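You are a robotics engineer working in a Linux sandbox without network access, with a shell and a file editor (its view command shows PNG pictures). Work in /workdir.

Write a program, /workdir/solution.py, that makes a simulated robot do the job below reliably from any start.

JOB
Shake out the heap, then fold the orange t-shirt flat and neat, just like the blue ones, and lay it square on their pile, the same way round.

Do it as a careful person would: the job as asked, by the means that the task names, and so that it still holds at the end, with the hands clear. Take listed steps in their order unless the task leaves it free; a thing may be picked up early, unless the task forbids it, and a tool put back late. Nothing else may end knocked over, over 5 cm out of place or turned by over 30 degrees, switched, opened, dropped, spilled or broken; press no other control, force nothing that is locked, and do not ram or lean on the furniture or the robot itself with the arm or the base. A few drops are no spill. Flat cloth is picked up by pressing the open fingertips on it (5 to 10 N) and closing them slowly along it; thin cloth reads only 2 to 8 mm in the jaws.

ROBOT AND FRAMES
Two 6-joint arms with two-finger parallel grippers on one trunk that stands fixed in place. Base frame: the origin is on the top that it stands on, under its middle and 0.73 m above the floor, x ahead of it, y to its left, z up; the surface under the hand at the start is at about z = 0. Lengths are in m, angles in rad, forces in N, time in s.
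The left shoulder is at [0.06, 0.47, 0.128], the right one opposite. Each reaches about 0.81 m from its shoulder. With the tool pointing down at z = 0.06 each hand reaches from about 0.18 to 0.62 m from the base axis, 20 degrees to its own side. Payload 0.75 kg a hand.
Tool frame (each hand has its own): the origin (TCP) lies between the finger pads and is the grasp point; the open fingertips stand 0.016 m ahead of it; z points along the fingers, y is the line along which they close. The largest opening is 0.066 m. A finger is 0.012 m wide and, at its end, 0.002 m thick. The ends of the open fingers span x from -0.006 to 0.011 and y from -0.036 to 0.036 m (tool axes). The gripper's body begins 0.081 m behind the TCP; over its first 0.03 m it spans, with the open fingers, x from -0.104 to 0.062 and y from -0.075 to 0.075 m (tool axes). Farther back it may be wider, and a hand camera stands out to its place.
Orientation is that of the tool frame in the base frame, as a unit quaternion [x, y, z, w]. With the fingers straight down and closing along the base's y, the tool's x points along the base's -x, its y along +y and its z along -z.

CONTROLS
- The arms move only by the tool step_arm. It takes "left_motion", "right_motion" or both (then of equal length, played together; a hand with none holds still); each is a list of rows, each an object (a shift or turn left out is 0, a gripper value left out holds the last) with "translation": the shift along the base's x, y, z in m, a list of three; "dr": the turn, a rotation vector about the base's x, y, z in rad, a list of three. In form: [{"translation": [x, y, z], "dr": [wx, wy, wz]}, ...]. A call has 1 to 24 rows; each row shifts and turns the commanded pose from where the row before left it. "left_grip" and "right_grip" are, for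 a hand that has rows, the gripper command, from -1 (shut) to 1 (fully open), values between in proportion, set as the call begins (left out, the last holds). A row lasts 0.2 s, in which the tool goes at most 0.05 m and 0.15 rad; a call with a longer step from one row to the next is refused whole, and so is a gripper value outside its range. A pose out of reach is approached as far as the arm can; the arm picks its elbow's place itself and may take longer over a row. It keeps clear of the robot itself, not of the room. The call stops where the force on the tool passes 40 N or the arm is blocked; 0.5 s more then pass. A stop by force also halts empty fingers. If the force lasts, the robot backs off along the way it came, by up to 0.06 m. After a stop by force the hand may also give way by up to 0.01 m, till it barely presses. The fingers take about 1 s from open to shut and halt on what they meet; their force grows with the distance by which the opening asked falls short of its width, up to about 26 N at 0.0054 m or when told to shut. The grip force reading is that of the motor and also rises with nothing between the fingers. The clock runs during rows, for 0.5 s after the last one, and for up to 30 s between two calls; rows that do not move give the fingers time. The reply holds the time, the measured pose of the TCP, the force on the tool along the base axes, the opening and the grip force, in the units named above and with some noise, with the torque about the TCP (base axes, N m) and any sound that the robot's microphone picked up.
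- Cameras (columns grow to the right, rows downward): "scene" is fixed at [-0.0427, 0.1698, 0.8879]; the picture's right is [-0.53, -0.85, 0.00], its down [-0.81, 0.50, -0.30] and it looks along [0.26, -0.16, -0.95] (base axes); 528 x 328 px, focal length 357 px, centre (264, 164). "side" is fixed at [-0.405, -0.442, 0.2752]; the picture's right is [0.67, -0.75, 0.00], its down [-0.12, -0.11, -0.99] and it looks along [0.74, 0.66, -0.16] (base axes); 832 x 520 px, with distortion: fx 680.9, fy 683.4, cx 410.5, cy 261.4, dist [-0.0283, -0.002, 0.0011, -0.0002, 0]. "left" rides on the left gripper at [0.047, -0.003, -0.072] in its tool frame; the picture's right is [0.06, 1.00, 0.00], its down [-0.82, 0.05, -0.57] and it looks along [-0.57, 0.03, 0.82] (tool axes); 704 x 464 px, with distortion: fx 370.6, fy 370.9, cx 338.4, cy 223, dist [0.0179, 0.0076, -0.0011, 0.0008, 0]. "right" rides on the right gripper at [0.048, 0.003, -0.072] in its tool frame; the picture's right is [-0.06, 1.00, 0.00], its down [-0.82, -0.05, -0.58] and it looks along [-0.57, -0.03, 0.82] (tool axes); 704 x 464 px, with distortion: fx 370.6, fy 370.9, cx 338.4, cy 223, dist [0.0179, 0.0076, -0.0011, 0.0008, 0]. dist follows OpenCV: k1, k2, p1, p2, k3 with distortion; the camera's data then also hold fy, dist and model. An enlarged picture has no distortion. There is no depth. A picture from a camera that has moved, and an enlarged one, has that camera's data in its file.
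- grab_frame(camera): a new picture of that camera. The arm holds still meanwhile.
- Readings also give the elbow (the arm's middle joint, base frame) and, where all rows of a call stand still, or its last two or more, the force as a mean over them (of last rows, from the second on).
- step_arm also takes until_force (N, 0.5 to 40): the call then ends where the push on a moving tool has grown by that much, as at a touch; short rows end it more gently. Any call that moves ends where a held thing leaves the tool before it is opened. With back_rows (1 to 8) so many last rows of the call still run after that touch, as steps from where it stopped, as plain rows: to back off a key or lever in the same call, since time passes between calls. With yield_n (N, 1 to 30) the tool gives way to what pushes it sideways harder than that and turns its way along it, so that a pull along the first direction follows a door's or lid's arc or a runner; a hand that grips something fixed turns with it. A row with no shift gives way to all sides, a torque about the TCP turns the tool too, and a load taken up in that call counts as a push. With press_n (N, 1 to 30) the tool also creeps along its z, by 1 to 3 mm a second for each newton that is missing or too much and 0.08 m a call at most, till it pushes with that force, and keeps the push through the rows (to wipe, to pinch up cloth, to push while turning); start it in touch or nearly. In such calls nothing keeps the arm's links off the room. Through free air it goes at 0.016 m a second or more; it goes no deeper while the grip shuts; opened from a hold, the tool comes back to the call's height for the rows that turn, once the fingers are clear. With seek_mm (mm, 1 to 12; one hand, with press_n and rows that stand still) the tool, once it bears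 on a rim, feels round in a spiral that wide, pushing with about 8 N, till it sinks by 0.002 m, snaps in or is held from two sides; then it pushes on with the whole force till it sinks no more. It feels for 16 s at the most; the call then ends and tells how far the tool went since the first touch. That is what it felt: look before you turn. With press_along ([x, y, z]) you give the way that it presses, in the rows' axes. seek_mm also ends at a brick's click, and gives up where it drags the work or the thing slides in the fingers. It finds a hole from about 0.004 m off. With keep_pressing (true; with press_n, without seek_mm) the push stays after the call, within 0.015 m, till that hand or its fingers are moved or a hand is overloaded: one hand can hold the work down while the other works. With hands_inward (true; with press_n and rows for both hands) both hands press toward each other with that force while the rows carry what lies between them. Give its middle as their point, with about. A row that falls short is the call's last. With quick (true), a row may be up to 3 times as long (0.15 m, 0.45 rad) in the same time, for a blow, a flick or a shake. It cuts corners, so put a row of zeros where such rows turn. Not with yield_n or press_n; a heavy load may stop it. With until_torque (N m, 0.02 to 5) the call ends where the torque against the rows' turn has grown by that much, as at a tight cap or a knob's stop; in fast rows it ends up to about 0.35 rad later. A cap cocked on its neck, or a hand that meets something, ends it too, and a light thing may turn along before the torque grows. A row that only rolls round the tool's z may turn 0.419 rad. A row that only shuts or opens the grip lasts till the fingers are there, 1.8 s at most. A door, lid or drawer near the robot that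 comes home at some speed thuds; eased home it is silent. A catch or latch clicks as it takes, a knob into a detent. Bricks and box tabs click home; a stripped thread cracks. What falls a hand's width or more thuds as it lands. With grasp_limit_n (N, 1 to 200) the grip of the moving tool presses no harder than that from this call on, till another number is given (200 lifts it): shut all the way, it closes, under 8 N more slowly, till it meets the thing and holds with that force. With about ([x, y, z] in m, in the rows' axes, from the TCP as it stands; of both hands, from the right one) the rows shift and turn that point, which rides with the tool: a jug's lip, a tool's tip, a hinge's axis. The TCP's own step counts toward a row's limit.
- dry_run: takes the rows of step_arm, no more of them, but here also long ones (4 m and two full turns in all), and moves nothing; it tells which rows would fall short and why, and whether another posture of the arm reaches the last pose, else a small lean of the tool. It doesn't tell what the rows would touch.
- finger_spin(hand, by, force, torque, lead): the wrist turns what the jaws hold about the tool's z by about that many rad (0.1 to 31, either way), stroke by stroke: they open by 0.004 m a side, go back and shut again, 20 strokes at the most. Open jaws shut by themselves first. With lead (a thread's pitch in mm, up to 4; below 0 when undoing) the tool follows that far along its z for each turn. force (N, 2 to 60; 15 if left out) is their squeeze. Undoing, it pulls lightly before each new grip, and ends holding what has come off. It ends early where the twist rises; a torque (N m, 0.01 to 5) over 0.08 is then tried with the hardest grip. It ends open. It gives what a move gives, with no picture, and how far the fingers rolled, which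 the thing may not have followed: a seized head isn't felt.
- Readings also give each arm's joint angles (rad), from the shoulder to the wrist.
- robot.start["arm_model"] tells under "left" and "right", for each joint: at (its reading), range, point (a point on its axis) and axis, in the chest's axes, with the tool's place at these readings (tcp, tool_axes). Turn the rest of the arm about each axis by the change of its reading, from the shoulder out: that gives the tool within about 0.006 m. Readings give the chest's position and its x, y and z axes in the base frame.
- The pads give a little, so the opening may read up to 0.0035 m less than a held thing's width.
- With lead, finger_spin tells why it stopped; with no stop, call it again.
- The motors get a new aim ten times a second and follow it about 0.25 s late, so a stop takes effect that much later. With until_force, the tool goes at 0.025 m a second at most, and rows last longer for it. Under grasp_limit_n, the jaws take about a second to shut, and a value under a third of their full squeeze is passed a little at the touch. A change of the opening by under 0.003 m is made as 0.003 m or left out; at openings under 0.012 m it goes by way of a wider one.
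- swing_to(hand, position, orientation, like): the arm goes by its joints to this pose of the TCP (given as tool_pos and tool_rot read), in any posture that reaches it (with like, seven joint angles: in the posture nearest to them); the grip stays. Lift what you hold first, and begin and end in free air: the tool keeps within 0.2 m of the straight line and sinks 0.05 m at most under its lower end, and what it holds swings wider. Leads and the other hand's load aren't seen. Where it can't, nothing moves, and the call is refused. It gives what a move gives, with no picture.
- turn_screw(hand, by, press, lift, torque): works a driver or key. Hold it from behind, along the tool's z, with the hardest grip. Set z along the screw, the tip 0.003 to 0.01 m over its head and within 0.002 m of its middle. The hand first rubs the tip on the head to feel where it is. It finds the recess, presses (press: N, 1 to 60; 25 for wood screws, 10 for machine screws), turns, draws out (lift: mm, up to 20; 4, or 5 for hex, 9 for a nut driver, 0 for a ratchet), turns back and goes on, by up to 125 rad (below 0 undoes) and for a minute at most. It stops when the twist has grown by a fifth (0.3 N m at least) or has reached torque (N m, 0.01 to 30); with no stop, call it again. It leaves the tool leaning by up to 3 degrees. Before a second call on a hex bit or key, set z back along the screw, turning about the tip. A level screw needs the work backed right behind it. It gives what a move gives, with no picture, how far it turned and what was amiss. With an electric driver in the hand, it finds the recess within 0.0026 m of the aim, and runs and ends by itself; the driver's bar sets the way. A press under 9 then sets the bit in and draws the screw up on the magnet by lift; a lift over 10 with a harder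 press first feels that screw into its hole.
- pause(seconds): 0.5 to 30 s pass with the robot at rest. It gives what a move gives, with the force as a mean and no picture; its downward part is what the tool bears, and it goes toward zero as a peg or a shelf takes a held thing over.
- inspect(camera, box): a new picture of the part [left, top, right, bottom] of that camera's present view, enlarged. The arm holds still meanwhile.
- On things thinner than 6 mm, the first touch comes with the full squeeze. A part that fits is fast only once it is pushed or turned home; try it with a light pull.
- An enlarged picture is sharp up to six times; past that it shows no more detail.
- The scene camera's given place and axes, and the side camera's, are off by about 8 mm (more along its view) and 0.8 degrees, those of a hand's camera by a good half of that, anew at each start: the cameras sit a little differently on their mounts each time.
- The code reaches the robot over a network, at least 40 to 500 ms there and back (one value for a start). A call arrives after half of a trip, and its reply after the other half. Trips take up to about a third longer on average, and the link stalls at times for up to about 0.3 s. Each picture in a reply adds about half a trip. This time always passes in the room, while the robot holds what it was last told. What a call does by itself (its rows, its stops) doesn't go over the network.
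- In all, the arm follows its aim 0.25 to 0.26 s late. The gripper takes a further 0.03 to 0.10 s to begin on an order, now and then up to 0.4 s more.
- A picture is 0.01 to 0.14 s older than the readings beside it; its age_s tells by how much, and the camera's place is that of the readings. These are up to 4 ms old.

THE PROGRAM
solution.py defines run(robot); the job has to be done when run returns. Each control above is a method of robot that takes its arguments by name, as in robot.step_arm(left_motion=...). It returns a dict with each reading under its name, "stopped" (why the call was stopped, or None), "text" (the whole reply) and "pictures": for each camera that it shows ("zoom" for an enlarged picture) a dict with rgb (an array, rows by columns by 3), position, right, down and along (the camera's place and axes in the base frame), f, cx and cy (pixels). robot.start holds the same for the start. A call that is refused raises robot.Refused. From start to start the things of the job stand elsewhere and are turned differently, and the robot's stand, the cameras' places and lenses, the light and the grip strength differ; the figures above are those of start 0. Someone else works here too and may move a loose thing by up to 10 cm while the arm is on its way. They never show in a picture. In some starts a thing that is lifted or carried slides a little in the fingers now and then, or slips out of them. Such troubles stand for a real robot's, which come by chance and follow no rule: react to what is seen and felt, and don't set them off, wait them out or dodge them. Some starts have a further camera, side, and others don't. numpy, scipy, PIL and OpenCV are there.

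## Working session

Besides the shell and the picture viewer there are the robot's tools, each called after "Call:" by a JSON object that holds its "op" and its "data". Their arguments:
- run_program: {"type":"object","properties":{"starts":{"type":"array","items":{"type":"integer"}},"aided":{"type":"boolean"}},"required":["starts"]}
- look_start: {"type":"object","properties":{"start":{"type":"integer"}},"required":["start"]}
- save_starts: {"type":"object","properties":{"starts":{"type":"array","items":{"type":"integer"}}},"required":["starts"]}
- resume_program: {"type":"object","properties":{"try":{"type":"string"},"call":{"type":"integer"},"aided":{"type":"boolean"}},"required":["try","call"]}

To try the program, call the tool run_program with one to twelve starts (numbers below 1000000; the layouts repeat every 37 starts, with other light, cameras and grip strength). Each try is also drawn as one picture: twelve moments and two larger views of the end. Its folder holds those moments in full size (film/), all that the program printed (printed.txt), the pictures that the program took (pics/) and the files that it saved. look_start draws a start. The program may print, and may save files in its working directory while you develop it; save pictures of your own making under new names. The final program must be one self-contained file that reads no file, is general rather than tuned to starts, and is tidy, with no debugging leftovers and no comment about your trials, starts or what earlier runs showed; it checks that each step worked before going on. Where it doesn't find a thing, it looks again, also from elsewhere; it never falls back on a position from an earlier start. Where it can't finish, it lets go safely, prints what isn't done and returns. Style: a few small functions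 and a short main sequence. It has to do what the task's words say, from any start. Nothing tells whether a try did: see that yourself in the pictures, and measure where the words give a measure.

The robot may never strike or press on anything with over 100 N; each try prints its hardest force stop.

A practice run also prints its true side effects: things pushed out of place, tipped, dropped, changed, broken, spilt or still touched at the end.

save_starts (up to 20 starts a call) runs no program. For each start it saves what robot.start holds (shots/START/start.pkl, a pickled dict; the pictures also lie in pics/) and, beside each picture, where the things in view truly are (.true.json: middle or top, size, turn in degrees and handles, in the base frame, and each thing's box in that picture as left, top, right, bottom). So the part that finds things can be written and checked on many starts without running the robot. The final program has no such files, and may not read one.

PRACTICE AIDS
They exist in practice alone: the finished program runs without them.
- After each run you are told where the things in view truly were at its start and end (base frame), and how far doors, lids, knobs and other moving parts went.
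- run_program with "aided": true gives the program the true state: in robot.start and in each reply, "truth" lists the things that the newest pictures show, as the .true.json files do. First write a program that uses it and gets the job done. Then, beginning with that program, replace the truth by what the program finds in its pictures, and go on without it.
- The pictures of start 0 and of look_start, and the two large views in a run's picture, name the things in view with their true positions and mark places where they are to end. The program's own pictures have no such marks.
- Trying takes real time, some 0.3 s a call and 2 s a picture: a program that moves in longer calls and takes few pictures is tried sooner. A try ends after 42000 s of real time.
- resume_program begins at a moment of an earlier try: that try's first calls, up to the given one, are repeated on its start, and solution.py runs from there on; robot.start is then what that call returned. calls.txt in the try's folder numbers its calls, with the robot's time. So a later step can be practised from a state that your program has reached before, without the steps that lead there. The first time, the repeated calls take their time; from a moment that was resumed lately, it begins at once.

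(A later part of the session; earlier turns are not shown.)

View /workdir/pics/m0.png

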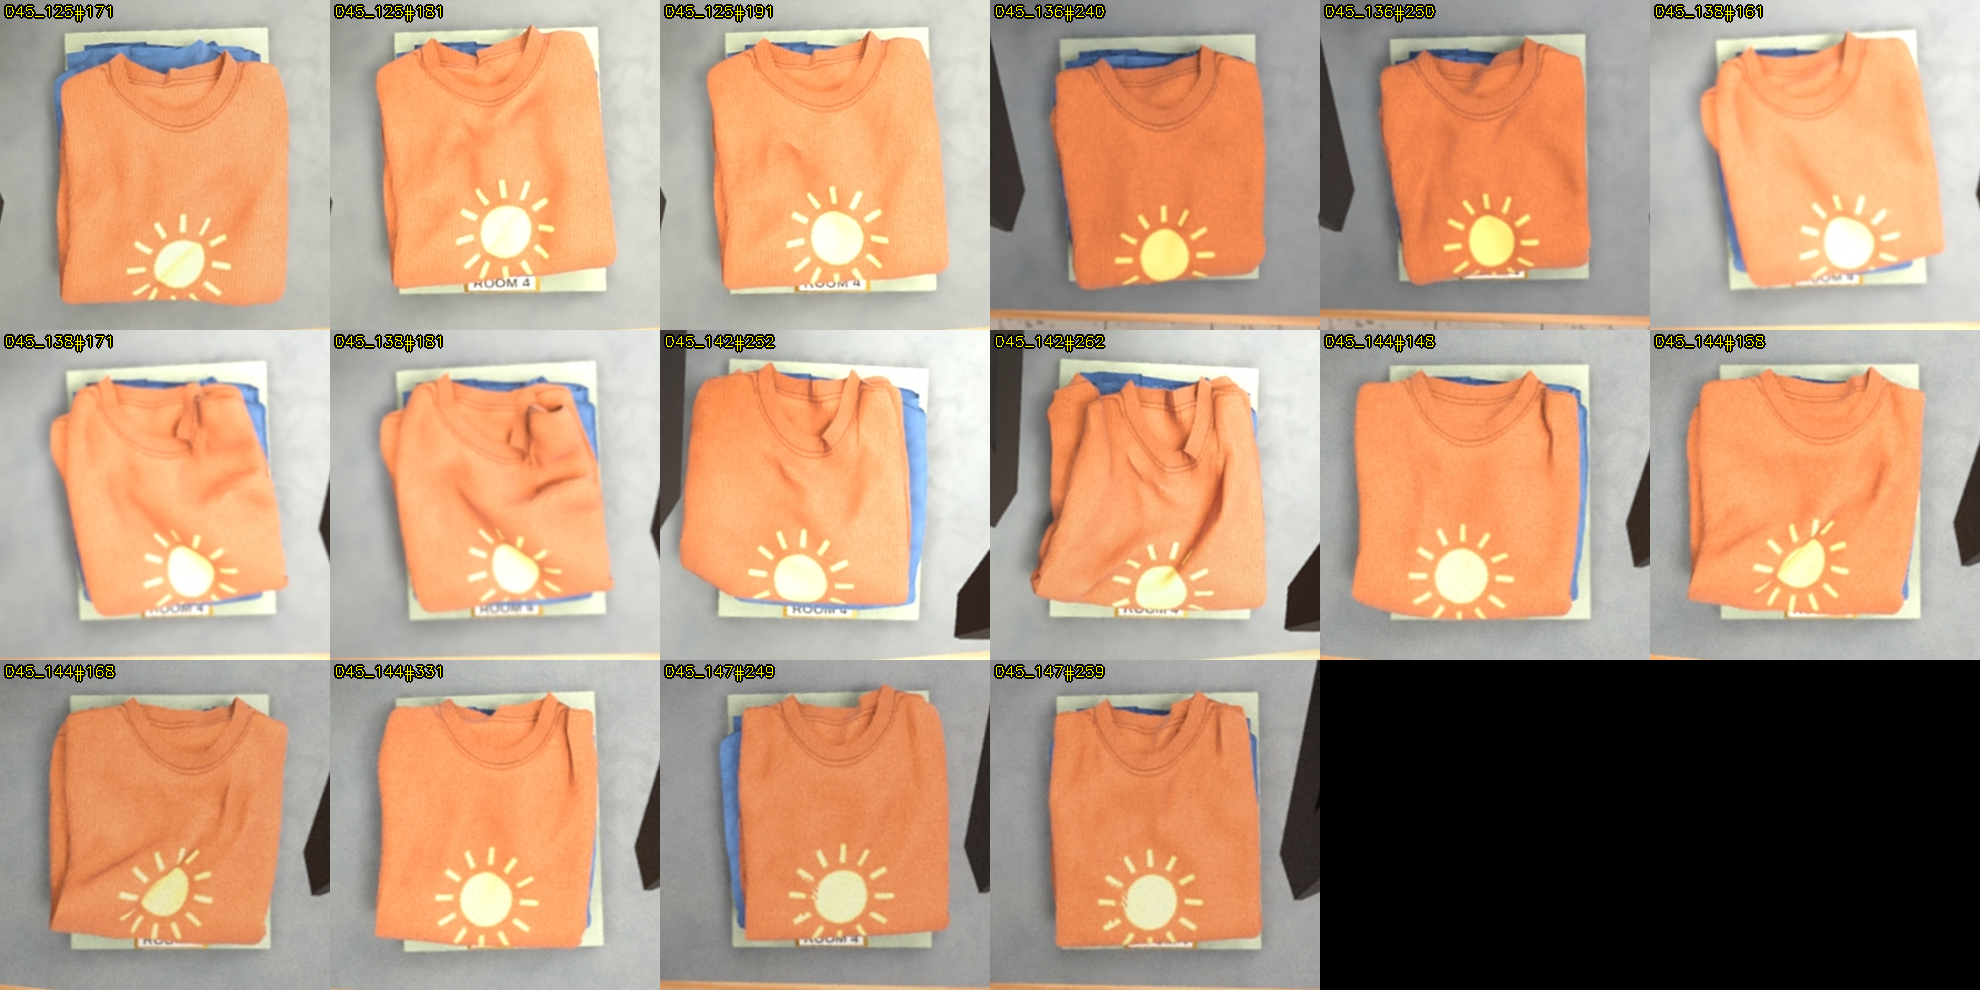

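```bash
cd /workdir; ls dev runs | head -150; wc -l dev/job.py; sed -n 1,420p dev/job.py
```

```text
dev:
__pycache__
at.py
batch.py
brief.py
build
core.py
dg
ed.py
end.py
exp1.py
fake.py
fb.py
first.py
fits.py
gr.py
hl.py
holds.py
hook.py
job.py
job_v10_037.py
job_v11_039.py
job_v12_040.py
job_v13_041.py
job_v14_042.py
job_v15_043.py
job_v16_044.py
job_v17_045.py
job_v1_foldhang.py
job_v2_openhang.py
job_v3.py
job_v4_foldside.py
job_v5_open2.py
job_v6_pins.py
job_v7_dprime.py
job_v8_031.py
job_v9_032.py
judge.py
keep
kin.py
land.py
landcheck.py
last
lg
piles.json
pk.py
pv.py
rel.py
res.py
resume.py
rl.py
sc.py
sd.py
seq.py
shape.py
span.py
spy.py
strip.py
tr.py
tt.py
viz.py
wid.py
z.py

runs:
004_start22
005_start0
005_start12
005_start16
005_start26
005_start3
005_start5
006_start12
006_start15
006_start22
006_start3
006_start6
006_start9
007_start0
007_start12
007_start15
007_start19
007_start22
007_start24
007_start3
007_start31
007_start4
007_start5
007_start6
007_start9
008_start0
008_start12
008_start15
008_start19
008_start22
008_start24
008_start3
008_start4
008_start6
008_start9
009_start0
010_start0
011_start0
012_start0
013_start0
014_start0
015_start0
016_start0
017_start0
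018_start0
019_start22
020_start0
021_start0
022_start0
023_start0
024_start0
025_start0
026_start0
027_start0
028_start0
029_start0
029_start1
029_start10
029_start12
029_start15
029_start2
029_start23
029_start26
029_start3
029_start31
029_start5
029_start9
030_start0
031_start12
031_start13
031_start15
031_start16
031_start19
031_start22
031_start23
031_start3
031_start4
031_start5
031_start6
031_start9
032_start4
033_start4
034_start4
035_start4
036_start4
1119 dev/job.py
"""Shake out the orange t-shirt, fold it like the blue ones and lay it on their pile."""
from collections import namedtuple
from contextlib import suppress
from functools import partial
from itertools import product

import cv2
import numpy as np
from numpy.linalg import norm
from scipy import ndimage, stats
from scipy.spatial.transform import Rotation

HANDS = ("left", "right")
OTHER = {"left": "right", "right": "left"}
SIDE = {"left": 1.0, "right": -1.0}
SHOULDER = {h: np.array([0.06, 0.47 * SIDE[h], 0.128]) for h in HANDS}
LIMB, HAND_LENGTH, TIP, FULL_GAP = 0.303, 0.216, 0.016, 0.066
FARTHEST, WRIST_REACH, WRIST_BEND, WRIST_ROLL = 0.803, 0.58, (0.18, 2.0), 2.8

# Pictures are resampled onto this map of the table.
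CELL = 0.002
GRID = np.stack(np.meshgrid(np.arange(0.9, -0.2, -CELL), np.arange(0.6, -0.5, -CELL), indexing="ij"), -1)

# The flat shirt, as (across, toward the hem) from its middle.
HALF_WIDTH, PILE_TOP, RUN_UP = 0.102, 0.053, 0.34
HALF = np.array([(0.03, -0.222), (0.058, -0.236), (0.16, -0.191), (0.268, -0.128), (0.215, -0.031),
                 (0.173, -0.041), (0.173, 0.236)])
OUTLINE = np.vstack([HALF, HALF[::-1] * (-1, 1)])
BY_SLEEVE = np.array([(0.16, 0.22), (0.246, -0.122)])  # holds on a hem corner and that side's sleeve
BY_SHOULDER = np.array([(0.16, 0.22), (0.165, -0.175)])
SKEW = {"left": 0.65, "right": -0.12}  # of the hands that lay the folded shirt down
STEEP, LEVEL = 0.57, 0.17  # their fingers' dip on the table and above it
ALL_LAYERS = 0.0045  # of the folded shirt, in the jaws, at the least
PILE_SIZE = np.array([0.208, 0.228])
FOLDED = np.array([(0.06, -0.109), (0.1, -0.094), (0.101, 0.05), (0.095, 0.115)])


class Setback(Exception):
    """A step did not work out."""


def note(*a): pass


def require(condition, complaint):
    if not condition:
        raise Setback(complaint)


# ---------------------------------------------------------------- geometry

def at(xy, z):
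    return np.array([xy[0], xy[1], z])


def direction(v):
    return np.arctan2(v[1], v[0])


def heading(angle):
    return np.stack([np.cos(angle), np.sin(angle)], -1)


def turned(points, angle):
    return points[..., :1] * heading(angle) + points[..., 1:] * heading(angle + np.pi / 2)


def reach(hand, xy):
    return norm(xy - SHOULDER[hand][:2], axis=-1)


def along(polygon, step):
    return np.vstack([np.linspace(p, q, 1 + int(norm(q - p) / step), endpoint=False)
                      for p, q in zip(polygon, np.roll(polygon, -1, 0))])


class Site(namedtuple("Site", "middle angle hem_hand")):
    """A shirt lying crosswise before the robot, its hem toward one hand."""

    def point(self, away, toward_hem):
        return self.middle + turned(np.array([away, toward_hem * SIDE[self.hem_hand]]), self.angle)

    def local(self, xy):
        return turned(xy - self.middle, -self.angle) * (1, SIDE[self.hem_hand])

    def distance(self):
        return np.sum(self.middle * heading(self.angle), -1)

    def yaw(self, hand):
        return self.angle - SIDE[hand] * np.pi / 2

    def hands(self):
        return self.hem_hand, OTHER[self.hem_hand]


# ---------------------------------------------------------------- pictures

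def cells(points):
    return np.rint((GRID[0, 0] - points) / CELL).astype(np.int32)


def sample(field, points):
    i = np.clip(cells(points), 0, np.array(field.shape) - 1)
    return field[i[..., 0], i[..., 1]]


def filled(polygon):
    return cv2.fillPoly(np.zeros(GRID.shape[:2], np.uint8), [cells(polygon)[:, ::-1].copy()], 1) > 0


def depth_in(mask):
    """Distance from the mask's edge, positive inside."""
    inside, outside = (cv2.distanceTransform(m.astype(np.uint8), cv2.DIST_L2, 5).clip(0.5, 999) for m in (mask, ~mask))
    return (inside - outside) * CELL


def grown(mask, by):
    return depth_in(mask) > -by


def area(mask):
    return mask.sum() * CELL ** 2


def largest(mask):
    labels, count = ndimage.label(ndimage.binary_opening(mask, iterations=2))
    return ndimage.binary_fill_holes(labels == 1 + np.argmax(np.bincount(labels.ravel(), minlength=2)[1:]))


def further_in(mask, xy, by):
    points = GRID[mask]
    distances = norm(points - xy, axis=1)
    return xy + by * heading(direction(points[distances < distances.min() + 0.05].mean(0) - xy))


def project(pic, points):
    d = points - pic["position"]
    depth = np.maximum(d @ pic["along"], 1e-3)
    x, y = d @ pic["right"] / depth, d @ pic["down"] / depth
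    k1, k2 = pic.get("dist", (0, 0))[:2]
    r = np.minimum(x * x + y * y, 4)
    k = 1 + r * (k1 + r * k2)
    return np.stack([pic["cx"] + pic["f"] * x * k, pic["cy"] + pic.get("fy", pic["f"]) * y * k], -1)


def top_view(pic, z=0.005, part=True):
    """The picture (or a part of it) as a map of the plane at height z; black where it shows nothing."""
    uv = project(pic, np.dstack([GRID, np.full(GRID.shape[:2], z)])).astype(np.float32) - 0.5
    return cv2.remap(np.maximum(pic["rgb"], 1) * part, uv[..., 0], uv[..., 1], cv2.INTER_LINEAR)


def channels(view):
    return cv2.GaussianBlur(view.astype(np.float32), (0, 0), 0.7).transpose(2, 0, 1)


def orange(view):
    r, g, b = channels(view)
    return (r > 0.98 * g) & (r > 1.7 * b) & (r > 35)


def blue(view):
    r, g, b = channels(view)
    return (b > 1.45 * r) & (b > 1.17 * g) & (b > 20)


def shows_print(view, cloth):
    r, g, b = channels(view)
    return area((g > 0.72 * r) & (g > 1.2 * np.median(g[cloth])) & (r > 0.85 * np.median(r[cloth])) & grown(cloth, -0.01)) > 4e-4


def free_table(view, cloth):
    """The plain surface that the cloth lies on."""
    log = np.log(view.astype(np.float32) + 12)
    slope = np.max([ndimage.gaussian_gradient_magnitude(log[..., c], 1.5) for c in range(3)], 0)
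    plain = ((slope < 0.03) | grown(cloth, 0.022)) & view.any(2)
    labels, _ = ndimage.label(ndimage.binary_opening(plain, iterations=4))
    return grown(grown(labels == np.bincount(labels[cloth]).argmax(), 0.012), -0.006)


# ---------------------------------------------------------------- the shirt's outline
# A fit is (x, y, turn, fold normal, fold distance): the flat shirt, folded over along at most one line.

MAP_MIDDLE = GRID.mean((0, 1))
PATTERN = depth_in(filled(OUTLINE + MAP_MIDDLE))
RIM = along(OUTLINE, 0.03)


def past_fold(fit, q):
    normal = heading(fit[..., 3:4])
    return q[..., :1] * normal[..., :1] + q[..., 1:] * normal[..., 1:] - fit[..., None, 4:], normal


def placed(fit, q):
    d, normal = past_fold(fit, q)
    return turned(q - 2 * np.maximum(d, 0) * normal, fit[..., 2:3]) + fit[..., None, :2]


def fit_depth(fit, points):
    q = turned(points - fit[..., None, :2], -fit[..., 2:3])
    d, normal = past_fold(fit, q)
    layers = sample(PATTERN, q + MAP_MIDDLE), sample(PATTERN, q - 2 * d * normal + MAP_MIDDLE)
    return np.minimum(-d[..., 0], np.maximum(*layers))


def search(cost, seeds, spread, breadth=300, rounds=50):
    """Minimise cost by shrinking random steps from the best of the seeds."""
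    rng, costs = np.random.default_rng(0), cost(seeds)
    for keep, scale in zip(np.geomspace(breadth, 6, rounds).astype(int), np.geomspace(1, 0.05, rounds)):
        seeds, costs = seeds[np.argsort(costs)[:keep]], np.sort(costs)[:keep]
        trials = seeds + rng.normal(size=(max(3, breadth // keep), *seeds.shape)) * spread * scale
        trials, costs = np.vstack([seeds[None], trials]), np.vstack([costs, cost(trials)])
        seeds, costs = trials[costs.argmin(0), np.arange(len(seeds))], costs.min(0)
    return seeds[costs.argmin()], costs.min()


def misfit(*distances):
    return sum(np.log1p((d / 0.008) ** 2).mean(-1) for d in distances)


def edge_points(mask, hidden):
    """Points picked at random from the visible part of the mask's edge."""
    return np.random.default_rng(0).permutation(GRID[mask & ~ndimage.binary_erosion(mask) & ~grown(hidden & ~mask, 0.006)])[:200]


def fit_shirt(cloth, hidden, site=None, fold=1.0):
    """The best fit to the cloth's silhouette; given a site, that of a shirt lying about there, its near side folded at fold."""
    edge, outside = edge_points(cloth, hidden)[:130], np.maximum(-depth_in(cloth | hidden), 0)
    require(len(edge) > 50, "too little of the shirt's edge is in view")

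    def cost(fit):
        return misfit(fit_depth(fit, edge), sample(outside, placed(fit, RIM)))
    if site:
        guesses = (np.array([[*site.middle, site.angle + flip + turn, np.pi - flip, fold] for turn in np.linspace(-0.4, 0.4, 61)]) for flip in (0, np.pi))
        fits = [search(cost, seeds, [0.02, 0.02, 0.08, 0.06, 0.012], 60) for seeds in guesses]
        return min(fits, key=lambda f: f[1] + 0.3 * (site_of(f[0]).hem_hand != site.hem_hand))
    seeds = np.random.default_rng(0).uniform([-0.04, -0.04, 0, 0, 0], [0.04, 0.04, 2 * np.pi, 2 * np.pi, 0.55], (12000, 5))
    seeds[:, 4] **= 2
    seeds[:, :2] += GRID[cloth].mean(0) - placed(seeds, 0.75 * RIM).mean(1)
    return search(cost, seeds, [0.02, 0.02, 0.15, 0.2, 0.025], 700)


def flaw(cloth, hidden, fit, cost):
    """How far the cloth is from lying as flat as the fit (1 is good enough), and whether more so at the hem."""
    missing = np.maximum(-sample(depth_in(cloth | hidden), placed(fit, RIM)), 0)
    allowed = np.where(RIM[:, 1] > 0, 0.024, 0.014)
    return max(cost / 0.5, (missing / allowed)[abs(RIM[:, 0]) < 0.13].max()), missing @ np.sign(RIM[:, 1] - 0.03) > 0


def site_of(fit):
    return Site(fit[:2], np.arctan(np.tan(fit[2])), "left" if np.cos(fit[2]) > 0 else "right")


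# ---------------------------------------------------------------- the table

def aligned(pic, edge, guess):
    """The turn of the camera, close to the guess, that brings the cloth's edge in its picture onto these points."""
    view, place = top_view(pic, part=pic["clear"]), pic["position"]
    rays = np.c_[edge, np.full(len(edge), 0.005)] - place
    depth = depth_in(orange(view))

    def shown(turn):
        d = rays - np.cross(turn[..., None, :], rays)
        return place[:2] + d[..., :2] * rays[:, 2:] / d[..., 2:]
    rays = rays[sample(depth_in(view.any(2)), shown(guess)) > 0.03]
    if len(rays) < 15:
        return guess
    seeds = guess + np.random.default_rng(0).normal(0, 0.04, (1500, 3))
    return search(lambda turn: misfit(sample(depth, shown(turn))) + 30 * np.sum((turn - guess) ** 2, -1), seeds, 0.015, 60, 25)[0]


def blended(view, extra):
    """The view, with what it misses taken from the extra one."""
    valid = grown(extra.any(2), -0.006)
    both = valid & view.any(2)
    weight = np.where(valid, np.clip(depth_in(view.any(2)) / 0.03, 0, 1), 1)[..., None]
    return weight * view + (1 - weight) * extra * np.median(view[both] / np.maximum(extra[both], 1), 0)


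class Table:
    """A map of the table from the scene camera, filled in from a hand's camera where that shows too little."""

    def __init__(self, arms):
        self.arms, self.turns, self.clutter = arms, {h: np.zeros(3) for h in HANDS}, GRID[..., 0] < -0.03
        heap, view = self.look(whole=True)
        self.clutter = grown(orange(view) & ~grown(heap, 0.016), 0.004)
        self.seen = depth_in(view.any(2))
        self.free = free_table(view, heap)
        self.room = np.min([depth_in(self.free | (self.seen < 0.012)), norm(GRID, axis=2) - 0.05,
                            *(reach(h, GRID) - 0.11 for h in HANDS)], 0)
        self.shaking_site = self.best_site(self.lacks_to_shake, "left")
        self.sites = {h: self.best_site(self.lacks_to_fold, h) for h in HANDS}

    def look(self, whole=False):
        """The cloth's mask and the map."""
        view = top_view(self.arms.robot.grab_frame(camera="scene")["pictures"]["scene"])
        cloth, unseen = largest(orange(view) & ~self.clutter), ~view.any(2)
        wanted = grown(cloth, 0.01) | (whole or area(cloth) < 0.003) & (norm(GRID - (0.22, 0), axis=2) < 0.22)
        for hand in HANDS:
            if area(wanted & unseen & (SIDE[hand] * GRID[..., 1] > 0)) > 0.0004 and not self.arms.holds(hand):
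                view = blended(view, self.from_above(hand, edge_points(cloth, unseen)))
                cloth, unseen = largest(orange(view) & ~self.clutter), ~view.any(2)
        require(area(cloth) > 0.003, "the orange shirt is not in view")
        return cloth, view

    def from_above(self, hand, edge):
        arms, side = self.arms, SIDE[hand]
        with suppress(Setback):
            arms.go({hand: [arms.pose(hand, (0.34, 0.31 * side) - arms.offset[hand], 0.5, -3.1 * side, (0.68, -0.3 * side))]}, FULL_GAP, 0.1)
        pic = arms.picture(hand)
        arms.go({hand: [arms.parked(hand)]}, step=0.1)
        self.turns[hand] = aligned(pic, edge, self.turns[hand])
        note("turn", hand, self.turns[hand].round(3))
        pic.update({axis: Rotation.from_rotvec(self.turns[hand]).apply(pic[axis]) for axis in ("right", "down", "along")})
        return top_view(pic, part=pic["clear"])

    def hidden(self, cloth, view):
        """Where the map tells nothing of the cloth: off the free table, out of view or under an arm."""
        return grown(~self.free | (view.max(2) < 0.6 * np.median(view[self.free & ~cloth & view.any(2)])), 0.006)

    def best_site(self, lacks, hem_hand):
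        def cost(p):
            return np.sum(np.maximum(list(lacks(Site(p[..., :2], p[..., 2], hem_hand))), 0) ** 2, 0) + 1e-3 * p[..., 2] ** 2
        seeds = np.random.default_rng(0).uniform([0.1, -0.2, -0.8], [0.4, 0.2, 0.8], (2000, 3))
        p, c = search(cost, seeds, [0.01, 0.01, 0.05], 40, 20)
        note("site", hem_hand, p.round(3), round(c * 1000, 1))
        return Site(p[:2], p[2], hem_hand)

    def cramped(self, site, outline, ends):
        """By how much a shirt laid at the site lacks room or view, and the hands that lay it lack room or reach."""
        for q in outline:
            yield from (0.3 * (0.03 - sample(field, site.point(*q))) for field in (self.room, self.seen))
        for hand, (a, b) in ends:
            end = site.point(a, b)
            yield from (4 * (0.2 - reach(hand, end)), 4 * (0.15 - norm(end, axis=-1)), 0.4 * (0.05 - end[..., 0]),
                        0.5 * (reach(hand, site.point(RUN_UP, b)) - 0.66))

    def lacks_to_shake(self, site):
        yield from self.cramped(site, along(np.array([(-0.13, -0.27), (0.19, -0.1), (0.19, 0.1), (-0.13, 0.27)]), 0.06),
                                [("left", (-0.11, 0.24)), ("right", (-0.11, -0.24))])
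        yield from (9 * (0.18 - site.distance()), 0.2 * (site.distance() - 0.22))
        for hand in HANDS:
            sleeve = site.point(0.18, -0.03 * SIDE[hand])
            yield from (2 * (0.04 - sample(self.room, sleeve)), 2 * (reach(hand, sleeve) - 0.66))

    def lacks_to_fold(self, site):
        yield from self.cramped(site, RIM[RIM[:, 0] > -0.18][::2], zip(site.hands(), (0.02, 0) + BY_SLEEVE * (-1, 1)))
        yield from self.cramped(site, [], [(OTHER[site.hem_hand], (0.02, 0) + BY_SHOULDER[1] * (-1, 1))])
        yield from (0.02 - sample(self.room, site.point(a, b)) for a in (-0.11, 0.11) for b in np.linspace(-0.23, 0.23, 14))
        for hand, q in zip(site.hands(), BY_SLEEVE):
            yield from (4 * (0.035 - sample(self.room, site.point(*q))), reach(hand, site.point(*q)) - 0.56)
        yield from (3 * (reach(site.hem_hand, site.point(0.1, -0.18)) - 0.69),
                    3 * (reach(OTHER[site.hem_hand], site.point(0.08, 0.22)) - 0.72), 9 * (0.2 - site.distance()))

    def hold_near(self, cloth, hand, xy, depth=0.013):
        """The spot just inside the cloth's edge that the hand can pinch nearest to xy, and how far off it is."""
        points = GRID[cloth]
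        misses = norm(points - xy, axis=1) + 2 * abs(depth_in(cloth)[cloth] - depth) + ~self.can_pinch(hand, points)
        return points[misses.argmin()], misses.min()

    def can_pinch(self, hand, xy):
        return (sample(self.room, xy) > 0.022) & (abs(reach(hand, xy + self.arms.offset[hand]) - 0.445) < 0.275) & (norm(xy, axis=-1) > 0.11)


# ---------------------------------------------------------------- the arms
# A pose is (x, y, z, yaw, tilt x, tilt y): the fingertips' place, the heading across which they close,
# and the way and angle by which the fingers lean from straight down.

def tilted(tilt):
    return Rotation.from_rotvec(tilt @ np.array([(0, -1, 0), (1, 0, 0)]))


def fingers(tilt):
    return tilted(tilt).apply([0, 0, -1])


def moved(pose, by):
    return pose + np.pad(by, (0, 6 - len(by)))


def within_reach(arm, yaw, tilt):
    """The yaw and tilt nearest to those asked with which the fingertips get to arm from the shoulder."""
    leans, outward = np.linspace(-1, 2, 301), heading(direction(arm))
    sideways = tilt - np.dot(tilt, outward) * outward
    tilts = tilt - np.clip((norm(arm) - 0.72) / 0.05, 0, 1) * sideways + leans[:, None] * outward
    wrists = arm - HAND_LENGTH * fingers(tilts)
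    span = norm(wrists, axis=1)
    slopes = np.arccos(wrists[:, 2] / span) + np.arccos(np.minimum(span / (2 * LIMB), 1))
    bends = np.pi - np.sum(tilts * heading(direction(wrists.T)), 1) - slopes
    i = np.argmin(np.maximum(span - WRIST_REACH, 0) + abs(bends - np.clip(bends, *WRIST_BEND)) + 0.055 * abs(leans))
    _, elbow_axis, forearm = Rotation.from_euler("ZY", [direction(wrists[i]), slopes[i]]).as_matrix().T
    wrist_axis = tilted(-tilts[i]).apply(np.cross(forearm, fingers(tilts[i])) + 0.1 * elbow_axis)
    unrolled = direction([wrist_axis[1], -wrist_axis[0]])
    return unrolled if yaw is None else np.clip(yaw, unrolled - WRIST_ROLL, unrolled + WRIST_ROLL), *tilts[i]


def reachable(hand, pose):
    return np.array([*pose[:3], *within_reach(pose[:3] - SHOULDER[hand], pose[3], pose[4:])])


def steps_between(start, end, count):
    """The TCP's shifts and turns along the way from one pose to another."""
    poses = np.linspace(start, end, count + 1)
    turns = tilted(poses[:, 4:]) * Rotation.from_rotvec(poses[:, 3:4] * (0, 0, 1))
    return np.diff(poses[:, :3] - TIP * fingers(poses[:, 4:]), axis=0), (turns[1:] * turns[:-1].inv()).as_rotvec()


class Arms:
    """Both arms, moved by the places of their fingertips."""

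    def __init__(self, robot):
        self.robot, self.now = robot, robot.start
        self.aim = {h: self.measured(h) for h in HANDS}
        self.offset = {h: np.zeros(2) for h in HANDS}  # from the scene camera's map to each hand's own

    def measured(self, hand):
        turn, joints = Rotation.from_quat(self.now[hand + "_tool_rot"]), self.now[hand + "_joint angles"]
        ahead = turn.apply([0, 0, 1])
        tilt = np.arctan2(norm(ahead[:2]), -ahead[2]) * heading(direction(ahead))
        yaw = np.unwrap([SIDE[hand] * (joints[-1] - joints[0]), direction((tilted(-tilt) * turn).apply([-1, 0, 0]))])[1]
        return np.array([*self.now[hand + "_tool_pos"] + TIP * ahead, yaw, *tilt])
```

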